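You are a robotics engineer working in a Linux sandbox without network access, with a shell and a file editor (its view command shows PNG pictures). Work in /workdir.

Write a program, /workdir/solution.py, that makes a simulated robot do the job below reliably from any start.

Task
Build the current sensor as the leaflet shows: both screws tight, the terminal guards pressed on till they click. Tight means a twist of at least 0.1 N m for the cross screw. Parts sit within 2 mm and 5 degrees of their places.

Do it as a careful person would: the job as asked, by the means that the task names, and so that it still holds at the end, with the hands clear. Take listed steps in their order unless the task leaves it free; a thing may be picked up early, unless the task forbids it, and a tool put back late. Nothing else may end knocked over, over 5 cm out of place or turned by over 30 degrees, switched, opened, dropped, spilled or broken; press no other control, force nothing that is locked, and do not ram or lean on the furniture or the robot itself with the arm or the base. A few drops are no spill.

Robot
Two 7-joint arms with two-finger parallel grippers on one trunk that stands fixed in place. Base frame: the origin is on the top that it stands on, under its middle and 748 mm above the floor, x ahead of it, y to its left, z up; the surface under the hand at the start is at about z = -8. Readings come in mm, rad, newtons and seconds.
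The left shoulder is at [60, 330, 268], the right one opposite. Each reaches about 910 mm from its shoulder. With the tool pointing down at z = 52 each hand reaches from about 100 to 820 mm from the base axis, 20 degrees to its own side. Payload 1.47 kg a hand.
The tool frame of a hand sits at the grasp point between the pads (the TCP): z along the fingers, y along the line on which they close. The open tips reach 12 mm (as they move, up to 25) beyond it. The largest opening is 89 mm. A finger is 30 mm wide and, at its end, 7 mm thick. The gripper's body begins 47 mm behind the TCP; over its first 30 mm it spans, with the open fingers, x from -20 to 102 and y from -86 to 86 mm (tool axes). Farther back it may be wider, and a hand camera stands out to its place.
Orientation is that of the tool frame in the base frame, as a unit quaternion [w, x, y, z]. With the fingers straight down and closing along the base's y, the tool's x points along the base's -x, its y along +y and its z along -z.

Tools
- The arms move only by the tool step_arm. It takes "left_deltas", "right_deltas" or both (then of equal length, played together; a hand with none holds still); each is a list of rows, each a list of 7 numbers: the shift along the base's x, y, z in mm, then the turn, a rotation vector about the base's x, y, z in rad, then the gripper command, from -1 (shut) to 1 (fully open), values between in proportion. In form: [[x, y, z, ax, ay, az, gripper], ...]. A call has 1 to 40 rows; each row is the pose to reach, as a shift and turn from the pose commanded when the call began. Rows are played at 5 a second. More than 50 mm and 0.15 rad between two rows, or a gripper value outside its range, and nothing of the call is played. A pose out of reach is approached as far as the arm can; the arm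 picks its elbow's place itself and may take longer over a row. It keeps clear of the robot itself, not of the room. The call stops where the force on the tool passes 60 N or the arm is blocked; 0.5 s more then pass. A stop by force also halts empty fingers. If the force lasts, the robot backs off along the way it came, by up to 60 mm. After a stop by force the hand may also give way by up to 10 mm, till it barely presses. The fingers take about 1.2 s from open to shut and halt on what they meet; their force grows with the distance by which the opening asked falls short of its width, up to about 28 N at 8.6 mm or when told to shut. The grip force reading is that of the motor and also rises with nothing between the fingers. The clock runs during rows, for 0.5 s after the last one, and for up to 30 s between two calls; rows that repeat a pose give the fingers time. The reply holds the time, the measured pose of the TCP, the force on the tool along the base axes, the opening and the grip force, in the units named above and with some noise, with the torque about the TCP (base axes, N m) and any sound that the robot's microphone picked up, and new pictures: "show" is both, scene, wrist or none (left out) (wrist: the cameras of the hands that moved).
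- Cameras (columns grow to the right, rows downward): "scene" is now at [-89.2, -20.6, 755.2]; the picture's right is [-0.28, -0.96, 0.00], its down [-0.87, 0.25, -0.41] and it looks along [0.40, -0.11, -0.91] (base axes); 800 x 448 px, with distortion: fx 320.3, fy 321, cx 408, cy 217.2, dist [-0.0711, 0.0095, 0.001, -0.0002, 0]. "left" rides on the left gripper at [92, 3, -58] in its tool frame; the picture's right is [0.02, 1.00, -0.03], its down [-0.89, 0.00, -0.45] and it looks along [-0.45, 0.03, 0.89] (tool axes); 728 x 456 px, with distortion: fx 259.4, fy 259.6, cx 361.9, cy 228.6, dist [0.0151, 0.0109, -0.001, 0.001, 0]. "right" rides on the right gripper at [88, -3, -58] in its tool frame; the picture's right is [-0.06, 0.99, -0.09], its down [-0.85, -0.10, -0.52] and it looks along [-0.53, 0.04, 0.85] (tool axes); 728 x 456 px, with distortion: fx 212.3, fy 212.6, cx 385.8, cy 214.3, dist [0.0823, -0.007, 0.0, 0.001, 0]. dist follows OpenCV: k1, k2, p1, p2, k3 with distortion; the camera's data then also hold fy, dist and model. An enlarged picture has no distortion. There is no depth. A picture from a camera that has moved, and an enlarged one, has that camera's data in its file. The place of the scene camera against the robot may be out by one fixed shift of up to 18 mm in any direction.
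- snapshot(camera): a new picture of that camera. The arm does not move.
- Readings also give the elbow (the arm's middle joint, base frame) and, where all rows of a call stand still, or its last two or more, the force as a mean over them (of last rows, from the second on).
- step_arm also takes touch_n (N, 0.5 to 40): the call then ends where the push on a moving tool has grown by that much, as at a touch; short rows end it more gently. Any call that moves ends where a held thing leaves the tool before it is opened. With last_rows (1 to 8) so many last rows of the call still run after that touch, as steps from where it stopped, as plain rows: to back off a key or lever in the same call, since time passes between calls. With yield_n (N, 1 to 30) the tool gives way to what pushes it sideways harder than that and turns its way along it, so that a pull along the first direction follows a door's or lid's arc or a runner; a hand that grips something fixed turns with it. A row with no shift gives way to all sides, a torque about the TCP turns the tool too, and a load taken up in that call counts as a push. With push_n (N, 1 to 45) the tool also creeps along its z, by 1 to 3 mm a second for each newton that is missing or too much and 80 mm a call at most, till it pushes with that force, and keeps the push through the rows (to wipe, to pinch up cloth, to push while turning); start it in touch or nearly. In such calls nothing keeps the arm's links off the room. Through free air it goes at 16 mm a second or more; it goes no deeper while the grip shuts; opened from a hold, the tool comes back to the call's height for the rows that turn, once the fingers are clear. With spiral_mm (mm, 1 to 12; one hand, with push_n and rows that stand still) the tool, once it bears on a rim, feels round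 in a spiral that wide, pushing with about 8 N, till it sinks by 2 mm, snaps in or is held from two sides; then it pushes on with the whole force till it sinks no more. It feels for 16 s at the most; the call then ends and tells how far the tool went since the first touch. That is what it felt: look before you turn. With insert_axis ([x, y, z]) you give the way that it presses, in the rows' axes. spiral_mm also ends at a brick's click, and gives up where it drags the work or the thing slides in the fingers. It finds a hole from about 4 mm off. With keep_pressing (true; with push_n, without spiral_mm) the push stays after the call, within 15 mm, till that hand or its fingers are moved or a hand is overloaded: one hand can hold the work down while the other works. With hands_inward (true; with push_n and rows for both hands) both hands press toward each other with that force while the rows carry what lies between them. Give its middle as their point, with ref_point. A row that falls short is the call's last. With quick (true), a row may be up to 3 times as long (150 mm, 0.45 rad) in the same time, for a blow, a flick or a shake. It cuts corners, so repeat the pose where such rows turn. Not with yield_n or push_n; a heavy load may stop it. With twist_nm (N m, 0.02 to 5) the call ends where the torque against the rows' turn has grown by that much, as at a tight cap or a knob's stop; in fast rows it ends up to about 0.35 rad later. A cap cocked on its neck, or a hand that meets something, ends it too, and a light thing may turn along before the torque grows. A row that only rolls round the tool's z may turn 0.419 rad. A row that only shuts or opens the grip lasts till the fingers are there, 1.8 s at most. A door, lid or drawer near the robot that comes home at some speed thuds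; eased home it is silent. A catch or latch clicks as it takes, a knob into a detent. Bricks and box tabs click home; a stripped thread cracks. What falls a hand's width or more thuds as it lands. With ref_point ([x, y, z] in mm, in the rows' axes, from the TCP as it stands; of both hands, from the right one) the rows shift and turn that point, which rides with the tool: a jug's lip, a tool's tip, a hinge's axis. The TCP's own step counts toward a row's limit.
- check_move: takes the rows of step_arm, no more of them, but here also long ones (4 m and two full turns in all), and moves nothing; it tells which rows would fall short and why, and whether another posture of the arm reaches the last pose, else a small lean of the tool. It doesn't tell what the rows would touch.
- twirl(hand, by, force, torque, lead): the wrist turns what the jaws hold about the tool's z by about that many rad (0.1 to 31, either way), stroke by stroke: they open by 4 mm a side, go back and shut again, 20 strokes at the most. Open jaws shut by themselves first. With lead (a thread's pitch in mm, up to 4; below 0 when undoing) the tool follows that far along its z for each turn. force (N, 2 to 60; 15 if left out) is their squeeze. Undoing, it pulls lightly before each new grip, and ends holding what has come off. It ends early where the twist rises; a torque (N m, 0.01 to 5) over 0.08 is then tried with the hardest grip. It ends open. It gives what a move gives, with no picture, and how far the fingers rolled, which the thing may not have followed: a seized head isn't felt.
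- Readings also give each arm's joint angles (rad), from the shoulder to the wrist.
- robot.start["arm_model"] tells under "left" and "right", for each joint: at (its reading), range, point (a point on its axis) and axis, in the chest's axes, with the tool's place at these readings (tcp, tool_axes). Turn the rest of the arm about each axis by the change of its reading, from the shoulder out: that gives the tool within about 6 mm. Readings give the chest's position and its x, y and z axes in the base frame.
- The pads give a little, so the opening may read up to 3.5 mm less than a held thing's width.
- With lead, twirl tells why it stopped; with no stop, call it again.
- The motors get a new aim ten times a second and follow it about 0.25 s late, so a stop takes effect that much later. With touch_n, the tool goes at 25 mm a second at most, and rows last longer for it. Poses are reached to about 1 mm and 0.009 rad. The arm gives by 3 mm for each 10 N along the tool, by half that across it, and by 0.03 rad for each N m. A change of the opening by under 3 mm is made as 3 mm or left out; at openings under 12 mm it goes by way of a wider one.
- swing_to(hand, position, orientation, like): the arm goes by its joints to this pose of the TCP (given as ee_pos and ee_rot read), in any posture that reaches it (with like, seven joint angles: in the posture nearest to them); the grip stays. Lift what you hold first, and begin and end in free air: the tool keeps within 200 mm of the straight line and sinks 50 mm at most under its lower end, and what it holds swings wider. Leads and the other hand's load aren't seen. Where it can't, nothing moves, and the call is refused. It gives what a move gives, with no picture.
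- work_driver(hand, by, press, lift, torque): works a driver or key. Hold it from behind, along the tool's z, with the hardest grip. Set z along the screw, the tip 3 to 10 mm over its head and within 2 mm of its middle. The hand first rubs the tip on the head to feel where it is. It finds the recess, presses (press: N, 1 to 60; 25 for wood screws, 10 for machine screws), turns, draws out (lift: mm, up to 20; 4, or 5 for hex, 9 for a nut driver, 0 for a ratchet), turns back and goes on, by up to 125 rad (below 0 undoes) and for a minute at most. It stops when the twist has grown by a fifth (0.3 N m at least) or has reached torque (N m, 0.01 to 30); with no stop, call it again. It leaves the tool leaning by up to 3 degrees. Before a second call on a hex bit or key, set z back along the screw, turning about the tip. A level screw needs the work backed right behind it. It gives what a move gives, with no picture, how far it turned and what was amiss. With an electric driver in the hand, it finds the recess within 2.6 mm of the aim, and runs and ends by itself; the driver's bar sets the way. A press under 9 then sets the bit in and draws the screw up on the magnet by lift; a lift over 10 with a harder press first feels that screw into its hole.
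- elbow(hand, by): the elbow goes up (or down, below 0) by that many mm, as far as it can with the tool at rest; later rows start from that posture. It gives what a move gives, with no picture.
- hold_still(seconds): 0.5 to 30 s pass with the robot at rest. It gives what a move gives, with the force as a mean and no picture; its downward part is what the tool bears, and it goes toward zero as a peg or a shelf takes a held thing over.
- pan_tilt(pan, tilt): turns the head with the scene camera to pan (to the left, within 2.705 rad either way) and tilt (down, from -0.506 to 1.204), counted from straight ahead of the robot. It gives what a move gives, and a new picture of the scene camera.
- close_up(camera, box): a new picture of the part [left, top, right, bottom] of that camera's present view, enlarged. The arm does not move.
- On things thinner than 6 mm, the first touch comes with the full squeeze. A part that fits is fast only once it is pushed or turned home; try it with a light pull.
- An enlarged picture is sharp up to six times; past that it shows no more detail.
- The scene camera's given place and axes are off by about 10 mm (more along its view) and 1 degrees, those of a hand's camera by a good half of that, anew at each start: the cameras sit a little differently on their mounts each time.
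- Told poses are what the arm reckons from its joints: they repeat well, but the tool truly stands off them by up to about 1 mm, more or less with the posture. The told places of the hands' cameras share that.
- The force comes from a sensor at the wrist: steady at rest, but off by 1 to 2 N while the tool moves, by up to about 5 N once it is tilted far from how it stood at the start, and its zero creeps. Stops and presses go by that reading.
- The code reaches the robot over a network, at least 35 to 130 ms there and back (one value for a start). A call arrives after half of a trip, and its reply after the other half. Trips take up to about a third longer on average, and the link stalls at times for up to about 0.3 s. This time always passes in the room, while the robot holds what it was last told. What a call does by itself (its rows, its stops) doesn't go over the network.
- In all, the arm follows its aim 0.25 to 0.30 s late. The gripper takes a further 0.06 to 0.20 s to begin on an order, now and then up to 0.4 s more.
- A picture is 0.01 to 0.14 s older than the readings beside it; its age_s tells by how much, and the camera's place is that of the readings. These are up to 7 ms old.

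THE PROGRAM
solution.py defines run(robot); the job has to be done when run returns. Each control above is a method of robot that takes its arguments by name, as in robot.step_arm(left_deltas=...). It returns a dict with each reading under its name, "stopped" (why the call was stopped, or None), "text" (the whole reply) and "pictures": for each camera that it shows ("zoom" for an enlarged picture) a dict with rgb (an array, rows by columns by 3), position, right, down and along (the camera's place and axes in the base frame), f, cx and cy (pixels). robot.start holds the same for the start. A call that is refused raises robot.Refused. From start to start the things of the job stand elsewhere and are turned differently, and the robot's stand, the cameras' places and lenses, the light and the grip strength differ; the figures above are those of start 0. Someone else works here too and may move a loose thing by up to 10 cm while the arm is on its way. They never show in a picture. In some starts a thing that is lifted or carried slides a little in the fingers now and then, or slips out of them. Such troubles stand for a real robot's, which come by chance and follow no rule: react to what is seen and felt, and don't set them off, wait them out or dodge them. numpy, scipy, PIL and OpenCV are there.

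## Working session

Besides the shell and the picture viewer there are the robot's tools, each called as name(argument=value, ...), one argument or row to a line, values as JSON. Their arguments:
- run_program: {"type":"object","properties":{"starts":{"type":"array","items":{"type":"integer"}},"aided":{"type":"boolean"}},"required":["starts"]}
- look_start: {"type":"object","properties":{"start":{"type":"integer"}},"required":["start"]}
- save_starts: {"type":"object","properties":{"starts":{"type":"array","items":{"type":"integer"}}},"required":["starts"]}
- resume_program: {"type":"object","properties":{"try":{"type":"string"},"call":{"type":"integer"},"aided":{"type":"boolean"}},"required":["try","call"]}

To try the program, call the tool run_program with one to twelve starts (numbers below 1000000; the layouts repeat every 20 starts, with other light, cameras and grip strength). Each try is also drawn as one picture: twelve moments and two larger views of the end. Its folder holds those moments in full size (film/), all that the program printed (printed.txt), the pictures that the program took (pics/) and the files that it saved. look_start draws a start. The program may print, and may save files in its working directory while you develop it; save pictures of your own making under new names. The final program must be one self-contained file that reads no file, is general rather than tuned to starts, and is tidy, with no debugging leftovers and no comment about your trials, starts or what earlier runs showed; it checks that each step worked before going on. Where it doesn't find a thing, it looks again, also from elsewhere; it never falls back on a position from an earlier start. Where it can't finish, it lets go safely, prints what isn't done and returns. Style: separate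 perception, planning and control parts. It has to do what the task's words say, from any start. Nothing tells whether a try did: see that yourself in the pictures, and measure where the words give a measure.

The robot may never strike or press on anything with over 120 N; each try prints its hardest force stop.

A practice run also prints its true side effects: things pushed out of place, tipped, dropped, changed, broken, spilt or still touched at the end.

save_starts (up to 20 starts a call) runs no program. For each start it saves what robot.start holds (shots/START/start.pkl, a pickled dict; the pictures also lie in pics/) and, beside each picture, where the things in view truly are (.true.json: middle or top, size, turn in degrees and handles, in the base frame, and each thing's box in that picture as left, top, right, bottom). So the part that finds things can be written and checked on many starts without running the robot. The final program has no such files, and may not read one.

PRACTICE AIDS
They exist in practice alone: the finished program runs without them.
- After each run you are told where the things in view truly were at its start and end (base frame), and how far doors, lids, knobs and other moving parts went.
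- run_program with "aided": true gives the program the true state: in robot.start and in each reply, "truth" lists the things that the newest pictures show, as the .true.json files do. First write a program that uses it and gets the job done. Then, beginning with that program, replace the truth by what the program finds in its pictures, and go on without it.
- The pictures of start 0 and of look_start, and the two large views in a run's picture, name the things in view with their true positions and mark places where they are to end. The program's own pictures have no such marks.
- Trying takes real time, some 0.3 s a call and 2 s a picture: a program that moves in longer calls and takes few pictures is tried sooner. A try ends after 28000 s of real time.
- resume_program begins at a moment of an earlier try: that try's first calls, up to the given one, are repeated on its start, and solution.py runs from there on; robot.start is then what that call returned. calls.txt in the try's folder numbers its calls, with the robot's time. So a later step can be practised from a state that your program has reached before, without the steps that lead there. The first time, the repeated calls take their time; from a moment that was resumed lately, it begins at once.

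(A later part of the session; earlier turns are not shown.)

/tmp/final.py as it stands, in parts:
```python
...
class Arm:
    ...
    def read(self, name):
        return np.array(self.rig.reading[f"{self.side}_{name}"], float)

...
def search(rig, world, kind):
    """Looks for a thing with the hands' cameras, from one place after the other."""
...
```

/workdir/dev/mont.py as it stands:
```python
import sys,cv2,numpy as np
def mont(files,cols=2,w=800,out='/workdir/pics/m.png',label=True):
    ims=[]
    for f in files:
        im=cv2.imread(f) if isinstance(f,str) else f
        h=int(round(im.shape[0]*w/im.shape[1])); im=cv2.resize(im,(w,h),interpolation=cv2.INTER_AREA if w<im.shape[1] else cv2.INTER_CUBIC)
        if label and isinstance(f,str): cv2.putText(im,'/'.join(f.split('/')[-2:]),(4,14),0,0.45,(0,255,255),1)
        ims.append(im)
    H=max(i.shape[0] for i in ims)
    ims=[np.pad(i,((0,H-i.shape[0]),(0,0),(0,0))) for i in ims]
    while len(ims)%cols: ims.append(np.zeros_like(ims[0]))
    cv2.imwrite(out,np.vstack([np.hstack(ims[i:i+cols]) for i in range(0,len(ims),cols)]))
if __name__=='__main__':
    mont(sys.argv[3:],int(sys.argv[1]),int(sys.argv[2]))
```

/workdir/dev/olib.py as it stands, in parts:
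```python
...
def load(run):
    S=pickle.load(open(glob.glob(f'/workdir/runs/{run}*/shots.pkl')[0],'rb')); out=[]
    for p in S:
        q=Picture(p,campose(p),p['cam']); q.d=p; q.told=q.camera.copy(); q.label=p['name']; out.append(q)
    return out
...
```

```bash
cd /workdir; cat src/64_handle.py
```

```text
# ----------------------------------------------------------------------------------------------
# The job: finding, taking and laying down
# ----------------------------------------------------------------------------------------------

def survey(rig, world):
    """Finds the loose things with the scene camera; those that it can't see stay as they were."""
    for arm in sorted(rig.arms, key=lambda a: -a.pose[2, 3]):
        arm.park()
    view = PlanView(overview(rig), (-80, -660), (700, 660), world.table + 7, 2.0)
    keep([view.picture], 'survey')  # DEV
    world.backdrop = find_backdrop(view, world)
    found = recognise(view, world, [kind for kind in KINDS if len(world.fitted(kind)) < kind.count])
    world.things = [t for t in world.things if world.on_fixture(t.centre) or not in_sight(view.picture, t.centre)]
    world.take_note(found)
    view.blank(*[thing for thing in found if thing.trust > SURE])
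    world.backdrop = find_backdrop(view, world)
    world.surveyed = True
    log('survey', *[f'\n   {t.kind.name} {t.trust:.2f} {t.centre.round()} {np.degrees(tilt(t.pose)):.0f}' for t in world.things[2:] if t.seat is None])  # DEV


def search(rig, world, kind):
    """Looks for a thing with the hands' cameras, from one place after the other."""
    for (x, y), arm in itertools.product(((150, 480), (120, 120), (450, 450), (420, 130)), rig.arms):
        middle = np.array([x, y * arm.planner.side, world.table])
        try:
            arm.other.park()
            arm.grip(FULL_GAP)
            arm.travel(arm.view(middle, 0.0, 0.4 if x < 300 else 0.0, 360))
        except Unreachable:
            continue
        arm.rest(1)
        grid = middle + box_corners(*[np.arange(-180, 181, 20)] * 2, [0])
        view = PlanView(arm.camera.mosaic(grid, 4.0), middle[:2] - 200, middle[:2] + 200, world.table + 7, 2.0)
        keep([view.picture], 'search')  # DEV
        view.blank(*[t for t in world.things if t.trust > SURE])
        found = recognise(view, world, [kind])
        log('search', middle, [(t.centre.round(), round(t.trust, 2)) for t in found])  # DEV
        world.take_note([t for t in found if t.trust > 0.45])
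        if world.loose(kind):
            return


def search_sensor(rig, world, kind, poses):
    """Looks for a thing that may have fallen on the sensor, round one of these poses after the other."""
    for T in poses:
        thing = Thing(kind, world.shape(kind), T)
        thing.pose = shifted(T, (world.base.centre - thing.centre) * EZ)
        seen = look_closely(hover(rig, thing), thing, world, 40) > 0.62
        if seen and all(norm(thing.centre - t.centre) > 4 for t in world.fitted(kind)):
            world.take_note([thing])
            return


def locate(rig, world, kind):
    """The loose things of a kind; if none is known, they are looked for."""
    if not world.surveyed:
        survey(rig, world)
    while world.strays:
        stray = world.strays.pop()
        if sum(t.kind is stray.kind and t.trust > SURE for t in world.things) < stray.kind.count:
            search_sensor(rig, world, stray.kind, [stray.pose])
    if not world.loose(kind):
        search(rig, world, kind)
    if not world.loose(kind):
        places = box_corners((0, -70, 70), (-35, 35), [0])
        search_sensor(rig, world, kind, [world.base.pose @ pose(place) for place in places])
    if not world.loose(kind):
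        world.surveyed, world.empty_spots = False, []
        raise Trouble(f"no {kind.name} is to be seen")
    return world.loose(kind)


def ruled_out(world, thing, how):
    world.empty_spots.append((thing.kind, thing.centre))
    return Lost(thing, how)


def hover(rig, thing):
    """Brings a hand's camera over a thing, unless one is there; gives that arm."""
    for arm in rig.arms:
        if norm((arm.pose[:3, 3] - thing.centre)[:2]) < thing.radius + 15 and arm.pose[2, 2] < -0.8:
            return arm
    views = [(planner.effort(T, 0) + rig.random.uniform(0, 1), arm, T) for arm, planner in rig.planners.items()
             for T in (arm.view(thing.centre, yaw, 0.45, 160 + thing.radius) for yaw in np.arange(8) * np.pi / 4)
             if planner.hand_room(T)[0] > 15]
    if not views:
        raise ruled_out(rig.world, thing, "lies where no camera gets near")
    _, arm, T = min(views, key=first)
    arm.other.park()
    arm.travel(T)
    return arm


def pictures_around(arm, thing, margin):
    """Close-ups of a thing from where the hand is and from two places beside that."""
    here, box = arm.pose, apply(thing.pose, thing.shape.box)
    pictures, side = [arm.camera.close_up(box, margin)], unit(here[:3, 1] * (1, 1, 0))
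    for way in (side, -side, np.cross(side, EZ), np.cross(EZ, side)):
        planner, poses = arm.planner, blend(arm.pose, shifted(here, 45 * way + 5 * EZ), 46)
        if len(pictures) < 3 and planner.hand_room(poses).min() > 12 and planner.follow(arm.joints, poses) is not None:
            arm.play(poses)
            arm.rest(1)
            pictures.append(arm.camera.close_up(box, margin))
    return pictures


def measure_base(arm, world):
    picture = arm.camera.close_up(apply(world.base.pose, world.base.shape.box), 6)
    fit = find_base_again(picture, world)
    keep([picture], 'base', tool=arm.pose, prior=world.base.pose, fit=fit.pose)  # DEV
    log('base', round(fit.support, 2), difference(world.base.pose, fit.pose)[0], round(1e3 * difference(world.base.pose, fit.pose)[1][2]))  # DEV
    if fit.support > 0.4:
        world.move_base(pose(fit.pose[:3, 3], rot(heading(fit.pose) * EZ)))


def look_closely(arm, thing, world, reach=15):
    """Measures a resting thing and its neighbours; gives the share of its edges that the pictures confirm."""
    arm.rest(1)
    if world.on_fixture(thing.centre):
        measure_base(arm, world)
    neighbours = world.near(thing.centre, thing.radius + 45, [thing, world.fixture, world.base, *world.fitted()])
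    wide = arm.camera.close_up(apply(thing.pose, thing.shape.box), 55) if neighbours else None
    for other in neighbours:
        if share_in_view(wide, other) > 0.4:
            fit = find_again(wide, other, 7)
            log('neighbour', other.kind.name, round(fit.support, 2), difference(other.pose, fit.pose)[0])  # DEV
            if fit.support > 0.45:
                other.pose = settled(other.kind, other.shape, unrolled(other.kind, fit.pose), world.table, wide.eye)
    pictures = pictures_around(arm, thing, reach + 5)
    fit = find_resting(pictures, thing, world, reach)
    log('look', thing.kind.name, round(fit.support, 2), fit.pose[:3, 3], difference(thing.pose, fit.pose)[0], round(np.degrees(tilt(fit.pose))), 'views', len(pictures))  # DEV
    keep(pictures, 'look', fit=fit.pose, kind=thing.kind.name, prior=thing.pose, reach=reach, world=world_state(world))  # DEV
    if fit.support > 0.45:
        thing.pose, thing.trust, thing.measured = fit.pose, fit.support, True
    return fit.support


def make_sure_of(arm, thing, world):
    if look_closely(arm, thing, world) <= 0.45:
        raise ruled_out(world, thing, "is not where it seemed to be")


def creep(arm, target, heights, direction=EZ, touch=5.0):
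    """Nears the target in stages, making up for the arm's lag at each; tells whether it met something."""
    return any(arm.move(shifted(target, height * direction), touch_n=touch) for height in heights)


def seize(plan, world, planning):
    """Gets hold of a thing; gives the plan as it stands after a close look, or None if there is none then."""
    arm, thing = plan.arm, plan.thing
    arm.grip(plan.opening)
    arm.travel(backed(plan.tool, min(standoff(world, plan.tool, plan.opening, thing), 50 + thing.radius)), plan.way)
    make_sure_of(arm, thing, world)
    plan = None if burdens(world, thing) else planning({arm: arm.planner}, world, thing)
    if plan is None:
        return None
    log('plan', arm.side, round(plan.cost, 1), 'hold', plan.hold.tool[:3, 3], plan.hold.tool[:3, 2], 'open', round(plan.opening - plan.hold.width), 'to', plan.place[:3, 3], plan.place[2, :3], len(plan.way))  # DEV
    arm.grip(plan.opening)
    arm.travel(backed(plan.tool, 35), plan.way)
    arm.rest(1)
    picture = arm.camera.close_up(apply(thing.pose, thing.shape.box), 6)
    fit = fit_pose([picture], *thing.screen, (1, 1, 0, 0, 0, 0.02), 1.5, screens_round(world, thing))
    keep([picture], 'near', fit=fit.pose, kind=thing.kind.name)  # DEV
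    log('check', round(fit.support, 2), difference(thing.pose, fit.pose)[0])  # DEV
    if fit.support < 0.6 * thing.trust:
        raise Lost(thing, "has been moved")
    thing.pose = fit.pose
    world.homes.setdefault(thing.kind, thing.pose)
    grasp(plan)
    return plan


def take(plan, world, planning):
    """Picks a thing up; gives the plan that was followed, or None if the hand is empty after all."""
    arm = plan.arm
    arm.other.park()
    plan = seize(plan, world, planning)
    if plan is None:
        return None
    hangers = [(thing, inverse(plan.thing.pose) @ thing.pose) for thing in wedged_onto(world, plan.thing)]
    arm.move(arm.planner.raised(arm.pose), 10)
    return pull_off(arm, *hangers[0], world) if hangers else plan


def draw_steadily(arm, direction, length=90.0, pull=16.0):
    """Moves the hand in a direction, only as fast as what it holds gives way to a moderate pull."""
    start, idle = arm.pose, arm.read("ft_force")
    for _ in range(120):
        if (arm.pose - start)[:3, 3] @ direction > length:
            return
        if (idle - arm.read("ft_force")) @ direction > pull:
            arm.rig.call("hold_still", seconds=30)
        else:
            arm.shift(3 * direction)
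    arm.release(18)
    arm.move(backed(arm.pose, 60))
    raise Trouble("two parts do not come apart")


def pull_off(holder, thing, T, world):
    """Draws a thing that sticks in the holder's load at pose T off it with the other hand, and lays both down."""
    puller, load, world.surveyed = holder.other, holder.load, False
    shape, load.shape = load.shape, load.shape.joined(thing.shape, T)
    try:
        holder.travel(presenting_pose(holder.planner, apply(holder.load_pose, T[:3, 3])))
    finally:
        load.shape, load.pose = shape, holder.pose @ holder.load_pose
    thing.pose = load.pose @ T
    plan = plan_moving({puller: puller.planner}, world, thing)
    if plan and seize(plan, world, plan_moving):
        draw_steadily(puller, unit((puller.pose - holder.pose)[:3, 3] * (1, 1, 0)))
        lay_down(puller, world)
    lay_down(holder, world)


def grasp(plan):
    """Brings the open fingers round the thing and shuts them."""
    arm, thing = plan.arm, plan.thing
    creep(arm, plan.tool, (16, 6, 2, 0), -plan.tool[:3, 2])
    log('at grasp', difference(arm.pose, plan.tool)[0])  # DEV
    if norm(difference(arm.pose, plan.tool)[0]) < 2.5:
        arm.grip(0)
    if not max(plan.hold.width - 3.5, 1.5) < arm.gap < plan.hold.width + 2.5:
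        arm.planner.setbacks.append((3, plan.tool))
        arm.grip(plan.opening)
        arm.move(backed(arm.pose, 40))
        raise Lost(thing, "did not come between the fingers")
    arm.load, arm.hold, arm.load_pose = thing, plan.hold, squeezed(inverse(arm.pose) @ thing.pose, plan.hold)


def squeezed(T, hold):
    """The pose in the tool frame that a thing takes when the pads have centred it and turned it square."""
    grip = T @ hold.tool
    square = rot(np.cross(grip[:3, 1], EY)) @ grip[:3, :3]
    return pose(grip[:3, 3] * (1, 0, 1), square) @ inverse(hold.tool)


def measure_load(arm, cameras=(), swivels=()):
    """Finds how the load sits between the fingers now; gives the share of its edges that the pictures confirm.

    The search begins at its last pose, and also at the pose in which it was taken, swivelled by the given angles.
    """
    arm.rest(1)
    thing = arm.load
    thing.pose = arm.pose @ arm.load_pose
    pictures = [camera.close_up(apply(thing.pose, thing.shape.box), 8) for camera in (arm.camera, *cameras)]
    guesses = [thing.pose] + [arm.pose @ turn(angle * EY) @ inverse(arm.hold.tool) for angle in swivels]
    fit = best_supported(find_in_hand(pictures, Thing(thing.kind, thing.shape, T), arm.pose) for T in guesses)
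    keep(pictures, 'held', tool=arm.pose, prior=thing.pose, fit=fit.pose, kind=thing.kind.name)  # DEV
    log('held', round(fit.support, 2), difference(arm.load_pose, inverse(arm.pose) @ fit.pose)[0], (1e3 * difference(arm.load_pose, inverse(arm.pose) @ fit.pose)[1]).round(), 'at', (inverse(arm.pose) @ fit.pose)[:3, 3])  # DEV
    if fit.support > 0.4:
        thing.pose, arm.load_pose = fit.pose, inverse(arm.pose) @ fit.pose
    return fit.support


def set_down(arm, tool):
    """Lowers the load toward this tool pose till it bears on something, and lets go."""
    creep(arm, tool, (14, 4, -4), touch=3.0)
    log('laid down', arm.load.kind.name, tool[:3, 3], difference(arm.pose, tool)[0])  # DEV
    thing = arm.load
    arm.release(10)
    arm.move(shifted(backed(arm.pose, 35), 10 * EZ), 15)
    thing.pose = levelled(thing.kind, thing.shape, thing.pose, arm.world.table)


def lay_down(arm, world, place=None):
    """Lays the load on the table, at the given pose or else on a free patch."""
    arm.other.park()
    arm.load.pose = arm.pose @ arm.load_pose
    places = [T for _, T in sorted(free_places(world, arm.load, arm.hold), key=first)]
    tools = [T @ arm.hold.tool for T in [place, *places] if T is not None]
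    tools = [T for T in tools if arm.planner.effort(T, LIFT) < np.inf]
    if not tools:
        raise Unreachable(f"there is no place for the {arm.load.kind.name}")
    tool = next((T for T in tools if arm.ways(shifted(T, LIFT * EZ), [T])), tools[0])
    arm.travel(shifted(tool, LIFT * EZ), [tool])
    set_down(arm, tool)


def push(plan, world):
    """Pushes a thing to the plan's place with the shut fingers."""
    arm, end = plan.arm, plan.place @ plan.hold.tool
    log('push', plan.thing.kind.name, plan.tool[:3, 3], end[:3, 3], plan.tool[:3, 0])  # DEV
    arm.other.park()
    arm.grip(0)
    arm.travel(backed(plan.tool, 50), [plan.tool, end])
    world.surveyed = plan.thing.measured = False
    arm.planner.setbacks.append((3, plan.tool))
    if not creep(arm, plan.tool, (16, 4, 0), touch=3.0) and not arm.move(end, 5, touch_n=8):
        plan.thing.pose = plan.place
    arm.shift(50 * EZ, 12)


def make_way(rig, world, things):
    """Lays one of the things, or a part that lies on or next to it, on a free patch; failing that, pushes it out."""
    on_top = [t for thing in things for t in burdens(world, thing)]
    doubtful = [thing for thing in on_top if not thing.measured]
    for thing in [] if doubtful else on_top + things + parts_round(world, things):
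        plan = None if burdens(world, thing) else plan_moving(rig.planners, world, thing)
        log('make way', thing.kind and thing.kind.name, thing.centre, plan and plan.cost)  # DEV
        if plan:
            if plan := take(plan, world, plan_moving):
                lay_down(plan.arm, world, plan.place)
            return
    thing = (doubtful + things)[0]
    if thing.measured and (plan := plan_pushing(rig.planners, world, thing)):
        push(plan, world)
    else:
        make_sure_of(hover(rig, thing), thing, world)


def fetch(rig, world, kind, planning):
    """Takes a thing of this kind in hand, first one that lies on the sensor; gives the plan that was followed."""
    for _ in range(8):
        things = locate(rig, world, kind)
        things = [t for t in things if world.on_fixture(t.centre)] or things
        plans = [planning(rig.planners, world, thing) for thing in things if not burdens(world, thing)]
        log('plans', [p and (p.arm.side, round(float(p.cost), 1), p.thing.centre.round().tolist()) for p in plans], 'cpu', round(time.process_time()))  # DEV
        plan = cheapest(p for p in plans if p and p.thing.trust > SURE) or cheapest(plans)
        if plan is None:
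            make_way(rig, world, things)
        elif plan := take(plan, world, planning):
            return plan
    for planner in rig.planners.values():
        planner.setbacks.clear()
    raise ruled_out(world, things[0], "lies where no hand gets at it")
```

```bash
cd /workdir; python3 dev/show.py 063_start409:base1218,base1230,held1217,held1329
```

```text
(no output)
```

View /workdir/pics/m.png

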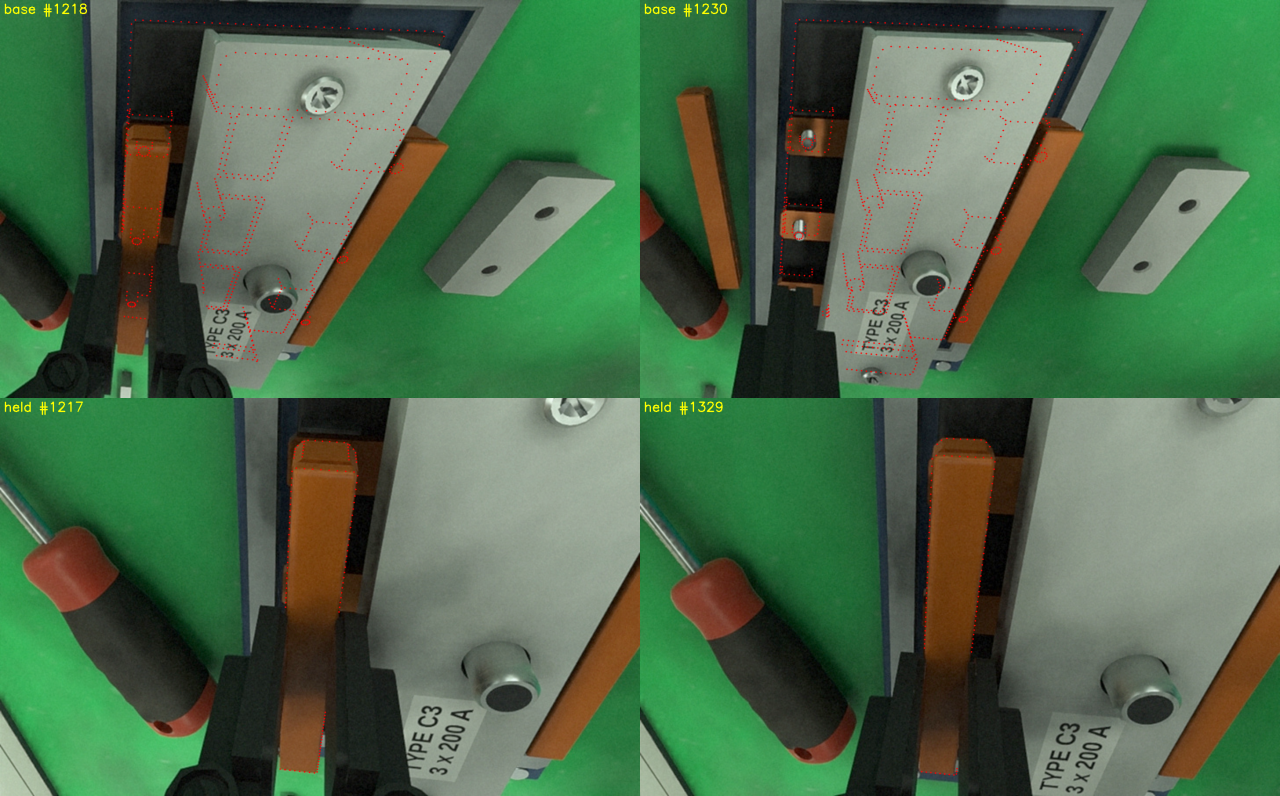

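```bash
cd /workdir; cat > dev/t40.py <<'E'
# guard insertion statistics
import glob,re,pickle,os
for d in sorted(glob.glob('/workdir/runs/0[456]*')):
    if not os.path.exists(d+'/log.txt'): continue
    L=open(d+'/log.txt').read().split('\n'); on=False; out=[]
    st=sorted(glob.glob(d+'/state_*'))
    for i,l in enumerate(L):
        if l.startswith('====='): on='guard' in l
        if on and l.startswith('crept'):
            v=[float(x) for x in re.findall(r'-?\d+\.\d*',l)]
            nxt=[x for x in L[i+1:i+9]]
            held=next((x for x in nxt if x.startswith('held')),'')
            hz=re.findall(r'-?\d+\.\d*',held)[-1:] 
            g=[re.search(r' g(\d+\.\d)',x) for x in nxt if 'step_arm' in x and '2x[' in x]
            g=[m[1] for m in g if m]
            out.append(f"h{-v[2]:.1f}/{hz[0] if hz else '-'}/g{g[-1] if g else '-'}")
        if on and l.startswith('guard height'): out.append('|'+l.split()[2][0]+'%.1f |'%float(l.split()[3]))
    if out:
        import numpy as np
        class U(pickle.Unpickler):
            pass
        try: s=pickle.load(open(st[0],'rb'))['scale']
        except Exception: s=0
        print(os.path.basename(d)[:3],d.split('start')[1],'%.3f'%s,' '.join(out))
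E
python3 dev/t40.py
```

```text
042 134 1.000 h-0.3/33.89/g0.0 |T1.1 | h-1.2/34.78/g0.0 |T0.6 |
042 135 1.059 h0.0/34.41/g0.0 |T1.1 | h-0.3/34.96/g0.0 |T1.3 |
042 138 1.038 h0.3/34.52/g0.0 |T0.8 | h1.4/34.58/g12.7 h1.4/34.5/g12.7 h1.3/34.34/g0.0 |T0.9 |
042 139 1.020 h-0.8/34.69/g0.0 |T0.9 | h1.1/34.42/g0.0 |T1.5 |
042 143 0.990 h0.4/34.41/g0.0 |T1.6 | h-0.4/33.76/g0.0 |T1.1 |
042 148 1.009 h0.4/33.41/g0.0 |T1.5 | h0.1/33.9/g0.0 |T1.3 |
042 164 1.042 h0.8/33.61/g0.0 |T1.1 | h1.1/33.61/g0.0 |T1.4 |
042 190 1.058 h0.7/34.81/g0.0 |T0.4 | h0.6/34.61/g0.0 |T0.5 |
046 140 1.017 h0.1/33.88/g0.0 |T1.3 | h0.9/34.52/g0.0 |T1.2 |
046 141 1.042 h1.5/34.09/g0.0 |T0.7 | h-0.5/34.62/g0.0 |T1.4 |
046 142 0.985 h-0.7/33.91/g0.0 |T1.5 | h-0.6/33.6/g0.0 |T1.3 |
046 145 1.051 h-0.6/35.15/g0.0 |T1.6 | h1.5/33.06/g- h1.9/32.85/g- h1.8/32.93/g- h1.9/32.97/g- h2.1/32.92/g- h2.0/32.68/g- h2.0/32.92/g- h1.8/32.73/g- h1.9/32.98/g- h1.6/-/g- h1.7/34.32/g- h1.5/34.27/g13.0 h1.7/34.49/g- h0.3/34.45/g0.0 |T0.7 |
046 147 1.033 h-0.3/34.35/g0.0 |T0.5 | h-0.7/34.92/g0.0 |T1.6 |
046 149 0.980 h-1.5/35.56/g0.0 |T1.9 | h1.5/33.09/g0.0 |T1.8 |
046 156 1.051 h3.2/35.34/g- h3.3/35.41/g- h3.0/35.53/g- h1.6/35.58/g- h2.8/35.02/g- h2.7/35.24/g- h2.3/35.26/g- h1.7/35.48/g- h1.6/35.53/g- h2.2/-/g- h-0.4/34.75/g0.0 |T1.3 | h0.3/35.65/g12.9 h0.6/35.69/g13.2 h-1.0/35.78/g13.7 h-0.3/35.25/g12.9 h-0.5/35.72/g0.0 |T1.4 |
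046 166 1.007 h0.8/33.82/g0.0 |T2.1 | h-0.5/35.17/g0.0 |T0.5 |
046 172 0.996 h0.2/33.43/g0.0 |T0.9 | h-0.7/33.95/g0.0 |T0.7 |
046 184 1.041 h-0.2/34.51/g0.0 |T1.1 | h1.1/34.97/g0.0 |T0.4 |
050 200 1.017 h-0.4/34.61/g0.0 |T0.6 | h1.0/34.61/g0.0 |T1.5 |
050 203 0.990 h0.6/36.2/g0.0 |T1.9 | h-0.1/33.39/g0.0 |T1.6 |
050 206 1.006 h0.9/33.73/g12.4 h0.5/33.52/g0.0 |T0.9 | h-0.1/33.64/g0.0 |T1.4 |
050 208 1.009 h0.6/35.36/g0.0 |T1.4 | h0.3/33.48/g0.0 |T0.7 |
050 210 1.058 h0.8/34.73/g0.0 |T0.9 | h1.4/35.51/g0.0 |T0.5 |
050 211 1.000 h-1.2/35.2/g0.0 |T1.5 | h-0.2/33.83/g0.0 |T3.0 |
050 213 1.036 h0.7/34.49/g0.0 |T1.5 | h1.9/34.02/g12.7 h1.8/34.39/g12.7 h-0.1/34.27/g0.0 |T1.2 |
050 215 1.059 h0.2/35.16/g0.0 |T0.4 | h-0.5/35.62/g0.0 |T1.5 |
050 217 1.035 h1.2/34.42/g0.0 |T0.8 | h0.6/34.92/g0.0 |T0.1 |
050 218 1.037 h-0.5/36.67/g0.0 |T0.4 | h0.3/33.82/g0.0 |T-0.3 |
050 219 1.020 h1.4/34.19/g12.5 h0.1/33.92/g0.0 |T0.8 | h-0.7/34.11/g0.0 |T1.2 |
063 319 1.021 h0.1/33.81/g0.0 |T0.5 | h0.8/35.29/g0.0 |T1.0 |
063 324 1.041 h0.8/33.78/g0.0 |T0.4 | h-0.7/33.76/g0.0 |T0.9 |
063 327 1.033 h-0.6/34.16/g0.0 |T0.8 | h0.4/33.41/g0.0 |T1.1 |
063 334 1.000 h1.3/33.22/g0.0 |T0.6 | h-1.3/35.05/g0.0 |T1.1 |
063 352 0.995 h0.2/33.74/g12.5 h0.5/33.97/g0.0 |T0.5 | h-0.3/34.03/g0.0 |T1.0 |
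063 368 1.009 h2.3/33.14/g0.0 |T2.2 | h0.0/33.6/g0.0 |T1.1 |
063 378 1.039 h1.2/34.68/g0.0 |T1.5 | h-0.4/34.5/g0.0 |T1.8 |
063 405 1.049 h0.2/33.71/g0.0 |T1.3 | h0.6/34.47/g0.0 |T0.7 |
063 409 0.980 h0.5/32.61/g0.0 |T1.3 | h1.6/33.97/g0.0 |F-3.4 | h1.3/35.42/g12.0 h0.8/35.76/g12.0 h0.4/36.2/g12.0 h0.4/36.16/g12.0 h0.4/36.54/g0.0 |F-3.1 |
063 437 1.036 h-0.6/34.67/g0.0 |T0.8 | h0.2/34.35/g12.8 h2.5/34.62/g0.0 |T1.3 |
063 441 1.041 h1.2/35.93/g0.0 |T1.1 | h0.0/33.81/g0.0 |T1.0 |
063 494 1.000 h-0.8/34.48/g0.0 |T1.0 | h-0.7/34.15/g0.0 |T0.9 |
```

```bash
cd /workdir; cat src/28_track.py; cat dev/olib.py
```

```text
def screens_round(world, thing):
    return [t.screen for t in world.near(thing.centre, thing.radius + 25, [thing])]


def find_again(picture, thing, reach):
    """Looks for a resting thing within reach of its last pose, turned as it was."""
    crop = picture.cropped(apply(thing.pose, thing.shape.box), reach + 6)
    _, T = best_shift(crop, thing.shape, thing.pose, reach, spread=crop.spread(thing.centre, 1.3))
    _, T = swivelled(crop, thing.shape, T, 1.5 / thing.radius, 2, 0.5)
    lean = 0.04 if tilt(thing.pose) > 0.03 or len(thing.kind.rests) > 1 else 0.005
    return fit_pose([crop], thing.shape, T, (4, 4, 50 * lean, lean, lean, 0.1), 1.5 if thing.kind.small else 2.5)


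def intrusion(thing, T, world):
    """How deep the thing would stick in the table or in other things at this pose."""
    points = apply(T, np.vstack([thing.shape.points, [corners.mean(0) for corners in thing.shape.corners]]))
    sure = [t for t in world.near(points.mean(0), thing.radius, [thing]) if t.trust > SURE]
    depths = [-t.shape.distance(apply(inverse(t.pose), points)).min() for t in sure]
    return max(0, world.table - points[:, 2].min(), *depths)


def fit_resting(pictures, thing, T, world):
    """The exact pose of a resting thing near pose T; it lies flat on the table unless the pictures tell otherwise."""
    screens = screens_round(world, thing)
    fit = fit_pose(pictures, thing.shape, T, (3, 3, 3, 0.1, 0.1, 0.1), 1.8, screens)
    flat = flattened(thing.kind, thing.shape, fit.pose, world.table, pictures[0].eye)
    if flat is not None:
        lying = fit_pose(pictures, thing.shape, flat, (3, 3, 0.3, 0, 0, 0.1), 1.1, screens)
        lying.merit += 0.05
        fit = likeliest([fit, lying])
    fit.pose = unrolled(thing.kind, fit.pose)
    fit.merit -= 0.15 * np.clip(intrusion(thing, fit.pose, world) - 1.2, 0, 3)
    return fit


def find_on_table(pictures, thing, world):
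    """Finds a thing that lies on the table near its last pose, on whichever face."""
    kind = thing.kind
    fits = [fit_resting(pictures, thing, best_place(pictures, thing.shape, thing.pose, 8, 4)[1], world)]
    pixel = pictures[0].project(apply(thing.pose, pattern_middle(kind, thing.shape)))
    for rests in (kind.rests, *([rest] for rest in kind.odd_rests)):
        T = best_fit(pictures[0], kind, world, pixel, bearing(thing), rests, screens_round(world, thing), 13).pose
        fits.append(fit_resting(pictures, thing, T, world))
        fits[-1].merit += 0.02 * (rests is kind.rests)
    return likeliest(fits)


def find_anyhow(pictures, thing, world, reach):
    """Finds a thing that lies in any way, also tipped or on other things, within reach of its last place."""
    random, kind, shape = np.random.default_rng(0), thing.kind, thing.shape
    rests, guesses = [*kind.rests, *kind.odd_rests], []
    heights = (8, 45) if world.on_fixture(thing.centre) else (0, 14)
    for _ in range(2000):
        yaw = random.uniform(0, 2 * np.pi) if kind.small else np.pi * random.integers(2) + random.normal(0, reach / 100)
        lean = rot(random.normal(0, random.uniform(0, min(16 / thing.radius, 0.5)), 3) * (1, 1, 0))
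        rest = 0, rotvec(lean @ rot(rests[random.integers(len(rests))][1]))
        T = resting_pose(kind, shape, rest, (world.table + random.uniform(*heights)) * EZ, bearing(thing) + yaw)
        middle = apply(T, shape.bounds.mean(0))
        T = shifted(T, pictures[0].at_height(pictures[0].project(thing.centre), middle[2]) - middle)
        guesses.append(best_shift(pictures[0], shape, T, reach, spread=pictures[0].spread(thing.centre, 2)))

    def rated(T, depth):
        score, T = best_place(pictures, shape, T, 3, depth)
        return score - 0.03 * np.clip(intrusion(thing, T, world) - 1.5, 0, 3), T

    def jolted(T, size):
        return rated(swung(T, apply(T, shape.bounds.mean(0)), T[:3, :3] @ random.normal(0, size / girths)), 5)

    girths = np.sqrt(thing.radius ** 2 - np.ptp(shape.bounds, axis=0) ** 2 / 4)
    guesses = [rated(T, 15) for _, T in [(1, thing.pose), *best_of(guesses, 150)]]
    for count, size in ((40, 2.5), (24, 1.8), (14, 1.2), (8, 0.8)):
        guesses = best_of(guesses, count)
        for _ in range(8):
            guesses = [max(guess, jolted(guess[1], size), key=first) for guess in guesses]
    return likeliest(fit_resting(pictures, thing, T, world) for _, T in guesses)


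def find_resting(pictures, thing, world, reach):
    """Finds a resting thing in close pictures from several places."""
    fit = find_on_table(pictures, thing, world)
    if fit.support < 0.82 or world.on_fixture(thing.centre):
        fit.merit += 0.03
        other = find_anyhow(pictures, thing, world, reach)
        log('anyhow', *[(round(f.support, 2), round(f.merit, 2), f.pose[:3, 3], round(np.degrees(tilt(f.pose)))) for f in (fit, other)])  # DEV
        fit = likeliest([fit, other])
    return fit


def find_in_hand(pictures, thing, tool):
    """The pose of a thing between the pads, where it can slide and swivel."""
    frame = tool @ pose((0, 0, 20))
    spin = 0.1 if thing.kind in (BOARD, SCREW) else 0.01
    snug = (0.1, 0.2, 0.1, 0.003, 0.003, spin) if thing.kind.small else (0.3, 0.3, 0.3, 0.005, 0.01, spin)
    fit = fit_pose(pictures, thing.shape, thing.pose, snug, 1.0, frame=frame)
    if fit.support > 0.72:
        return fit
    spreads, guesses = [p.spread(thing.centre, 1) for p in pictures], []
    downward = unit(tool[2, 1] * tool[:3, 1] - EZ)
    slides = np.vstack([np.outer(np.arange(-1, 13), way) for way in [tool[:3, 2], downward][:1 + (tool[2, 2] > -0.95)]])
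    swivels = np.arange(-10, 11) * min(0.05, 2 / thing.radius)
    twists = np.arange(-2, 3) * 0.025 if thing.kind is BOARD else [0]
    for slide, swivel, twist in itertools.product(slides, swivels, twists):
        T = shifted(frame @ turn((0, swivel, twist)) @ inverse(frame) @ thing.pose, slide)
        guesses.append((sum(best_shift(p, thing.shape, T, 0, spread=s)[0] for p, s in zip(pictures, spreads)), T))
    slid = best_supported(fit_pose(pictures, thing.shape, T, (0.5, 0.3, 1, 0.005, 0.05, spin), 1.5, frame=frame)
                          for _, T in best_of(guesses, 4))
    log('slid?', fit.support, slid.support)  # DEV
    return slid if slid.support > np.clip(0.78, fit.support + 0.07, fit.support + 0.2) else fit


def find_base_again(picture, world):
    """The pose of the base, which has some play in the fixture; a hood that sits on it counts with it."""
    base, height = world.base, world.base_home[2, 3]
    shape, screens = base.shape, screens_round(world, base)
    for hood in world.fitted(HOOD):
        if hood.secured:
            shape = shape.joined(hood.shape, pose(hood.seat[:3, 3]))
            screens = [screen for screen in screens if screen[0] is not hood.shape]

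    def refined(T):
        fit = fit_pose([picture], shape, T, (2, 2, 0.3, 0.002, 0.002, 0.02), 1.5, screens)
        if abs(fit.pose[2, 3] - height) < 1.3:
            return fit
        return fit_pose([picture], shape, shifted(T, (height - T[2, 3]) * EZ), (2, 2, 0, 0, 0, 0.02), 1.5, screens)

    fits = [refined(base.pose)]
    if fits[0].support < 0.62:
        spread = picture.spread(base.centre, 1)
        fits.append(refined(max((best_shift(picture, shape, base.pose @ turn(spin * EZ), 10, screens, spread)
                                 for spin in np.linspace(-0.07, 0.07, 11)), key=first)[1]))
    return best_supported(fits)


def triangulate(pictures, shape, guess, anchor, reach, screens=()):
    """Finds a round shape that points at anchor, near a guess: in one picture, then along that ray in the other."""
    def pointing(point):
        return pose(point, rot(np.cross(EZ, unit(anchor - point))))

    spreads = [p.spread(guess, 0.6) for p in pictures]
    point = best_shift(pictures[0], shape, pointing(guess), reach, screens, spreads[0])[1][:3, 3]
    ray = unit(point - pictures[0].eye)
    guesses = [pointing(point + ray * (depth + (guess - point) @ ray)) for depth in np.arange(-reach, reach, 0.5)]
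    _, T = max(((best_shift(pictures[1], shape, T, 0, spread=spreads[1])[0] - 0.01 * norm(T[:3, 3] - guess), T)
                for T in guesses), key=first)
    return fit_pose(pictures, shape, T, (1, 1, 1, 0.02, 0.02, 0), 1.2, screens, pose(T[:3, 3]))


def screw_hole(screw, world):
    return apply(world.base.pose, (*screw.seat[:2, 3], HOOD_TOP * world.scale))


def find_standing_screw(pictures, screw, world):
    """Fits a screw that stands in its hole; also gives the height of its head over the hood."""
    hole = screw_hole(screw, world)
    fit = best_supported(fit_pose(pictures, screw.shape, pose(hole + height * EZ), (1, 1, 1, 0.02, 0.02, 0), 1.5,
                                  screens_round(world, screw)) for height in range(7))
    return fit, fit.pose[2, 3] - hole[2]


def find_screw(pictures, screw, world, tip):
    """Fits a screw under the screwdriver's tip; also gives the height of its head over the hood."""
    hole, screens = screw_hole(screw, world), [t.screen for t in world.fitted(HOOD)] + [(tip_shape(), tip)]
    fit = best_supported(triangulate(pictures, screw.shape, hole + height * EZ, hole + 1e4 * EZ, 9, screens)
                         for height in (0, 4))
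    return fit, fit.pose[2, 3] - hole[2]


def find_tip(pictures, guess, tool, scale):
    """Fits the shaft of the held screwdriver, which may have slid or swivelled; its black end tells where it stops."""
    shape = tip_shape().scaled(scale)
    T = triangulate(pictures, shape, guess, tool[:3, 3], 22).pose
    across = unit(np.cross(T[:3, 2], pictures[0].eye - T[:3, 3]))

    def blackness(point):
        end = point + np.outer(np.arange(2.5, 13.5, 0.5), T[:3, 2])
        strips = np.array([end, end + 11.5 * T[:3, 2], end + 4 * across, end - 4 * across])
        return np.log(pictures[0].colours(strips).mean(2) + 10).mean(1) @ (-3, 2, 0.5, 0.5)

    heights = apply(inverse(T), guess)[2] + np.arange(-28, 28, 0.5)
    return triangulate(pictures, shape, max(apply(T, np.outer(heights, EZ)), key=blackness), tool[:3, 3], 1)
import pickle,os,sys,glob,time
sys.path.insert(0,'/workdir/dev')
for f in sorted(glob.glob('/workdir/src/[0-9]*.py')): exec(compile(open(f).read(),f,'exec'))
from mont import mont
np.set_printoptions(precision=2,suppress=True,linewidth=200)
def campose(p): 
    U,_,V=np.linalg.svd(np.stack([p['right'],p['down'],p['along']],1)); return pose(p['position'],U@V)
def load(run):
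    S=pickle.load(open(glob.glob(f'/workdir/runs/{run}*/shots.pkl')[0],'rb')); out=[]
    for p in S:
        q=Picture(p,campose(p),p['cam']); q.d=p; q.told=q.camera.copy(); q.label=p['name']; out.append(q)
    return out
def ortho(p,T,hx,hy,res=4,grid=10,gamma=1):
    xs=np.arange(-hx*res,hx*res+1)/res; ys=-np.arange(-hy*res,hy*res+1)/res
    G=np.stack([*np.meshgrid(xs,ys),np.zeros((len(ys),len(xs)))],-1)
    im=p.colours(apply(T,G))[:,:,::-1]; im=(255*(im/255.)**gamma).astype(np.uint8).copy()
    if grid:
        o=im.copy()
        for v in range(-int(hx//grid)*grid,int(hx)+1,grid):
            u=int((v+hx)*res); cv2.line(o,(u,0),(u,im.shape[0]),(0,255,255),1)
        for v in range(-int(hy//grid)*grid,int(hy)+1,grid):
            u=int((hy-v)*res); cv2.line(o,(0,u),(im.shape[1],u),(0,255,255),1)
        im=cv2.addWeighted(im,0.75,o,0.25,0)
        for v in range(-int(hx//grid)*grid,int(hx)+1,grid): cv2.putText(im,str(v),(int((v+hx)*res)-8,10),0,0.33,(0,0,255),1)
        for v in range(-int(hy//grid)*grid,int(hy)+1,grid): cv2.putText(im,str(v),(0,int((hy-v)*res)+3),0,0.33,(0,0,255),1)
    return im
def draw(p,items,up=2,gamma=1,screens=()):
    im=cv2.resize((255*(p.rgb[:,:,::-1]/255.)**gamma).astype(np.uint8),None,fx=up,fy=up,interpolation=cv2.INTER_CUBIC)
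    for k,(sh,T) in enumerate(items):
        P,_=visible_edges(p,sh,T,screens)
        for u in p.project(apply(T,P)): cv2.circle(im,tuple(np.round(((u+0.5)*up-0.5)*16).astype(int)),20,[(0,0,255),(0,255,255),(255,0,255),(255,255,0)][k%4],-1,cv2.LINE_AA,4)
    return im
def unpack(d):
    p=Picture(dict(d,rgb=cv2.imread(d['rgb'])[:,:,::-1].copy() if isinstance(d['rgb'],str) else cv2.imdecode(d['rgb'],1)),d['camera'].copy(),d['name']); p.screens=[(hand_shape(g),T) for g,T in d['hands']]; p.d=d; return p
log=print
def make_world(st):
    world=World(); world.__dict__.update(st.get('more',{})); world.table=st['table']; world.resize(st['scale'])
    if 'backdrop' in st: world.backdrop.__dict__.update(st['backdrop'])
    for i,(k,d) in enumerate(st['things']):
        if i>1: kind=next(x for x in KINDS if x.name==k); world.things.append(Thing(kind,world.shape(kind),None))
        world.things[i].__dict__.update(d)
    return world
def offline(run,n=None):
    fs=sorted(glob.glob(f'/workdir/runs/{run}*/state_*'),key=lambda f:int(f.split('_')[-1][:-4])); f=fs[1] if n is None else min(fs,key=lambda f:abs(int(f.split('_')[-1][:-4])-n))
    st=pickle.load(open(f,'rb')); world=make_world(st)
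    class R: start=st['start']
    rig=Rig(R,world)
    for c,(t,e) in zip((rig.scene,*[a.camera for a in rig.arms]),st['cams']): c.told,c.error=t,e
    return rig,world
def rebackdrop(run,world):
    D=pickle.load(open(glob.glob(f'/workdir/runs/{run}*/kept.pkl')[0],'rb'))
    world.backdrop=find_backdrop(PlanView(unpack(next(d for d in D if d['label']=='survey')),(-80,-660),(700,660),world.table+7,2.0),world)
```

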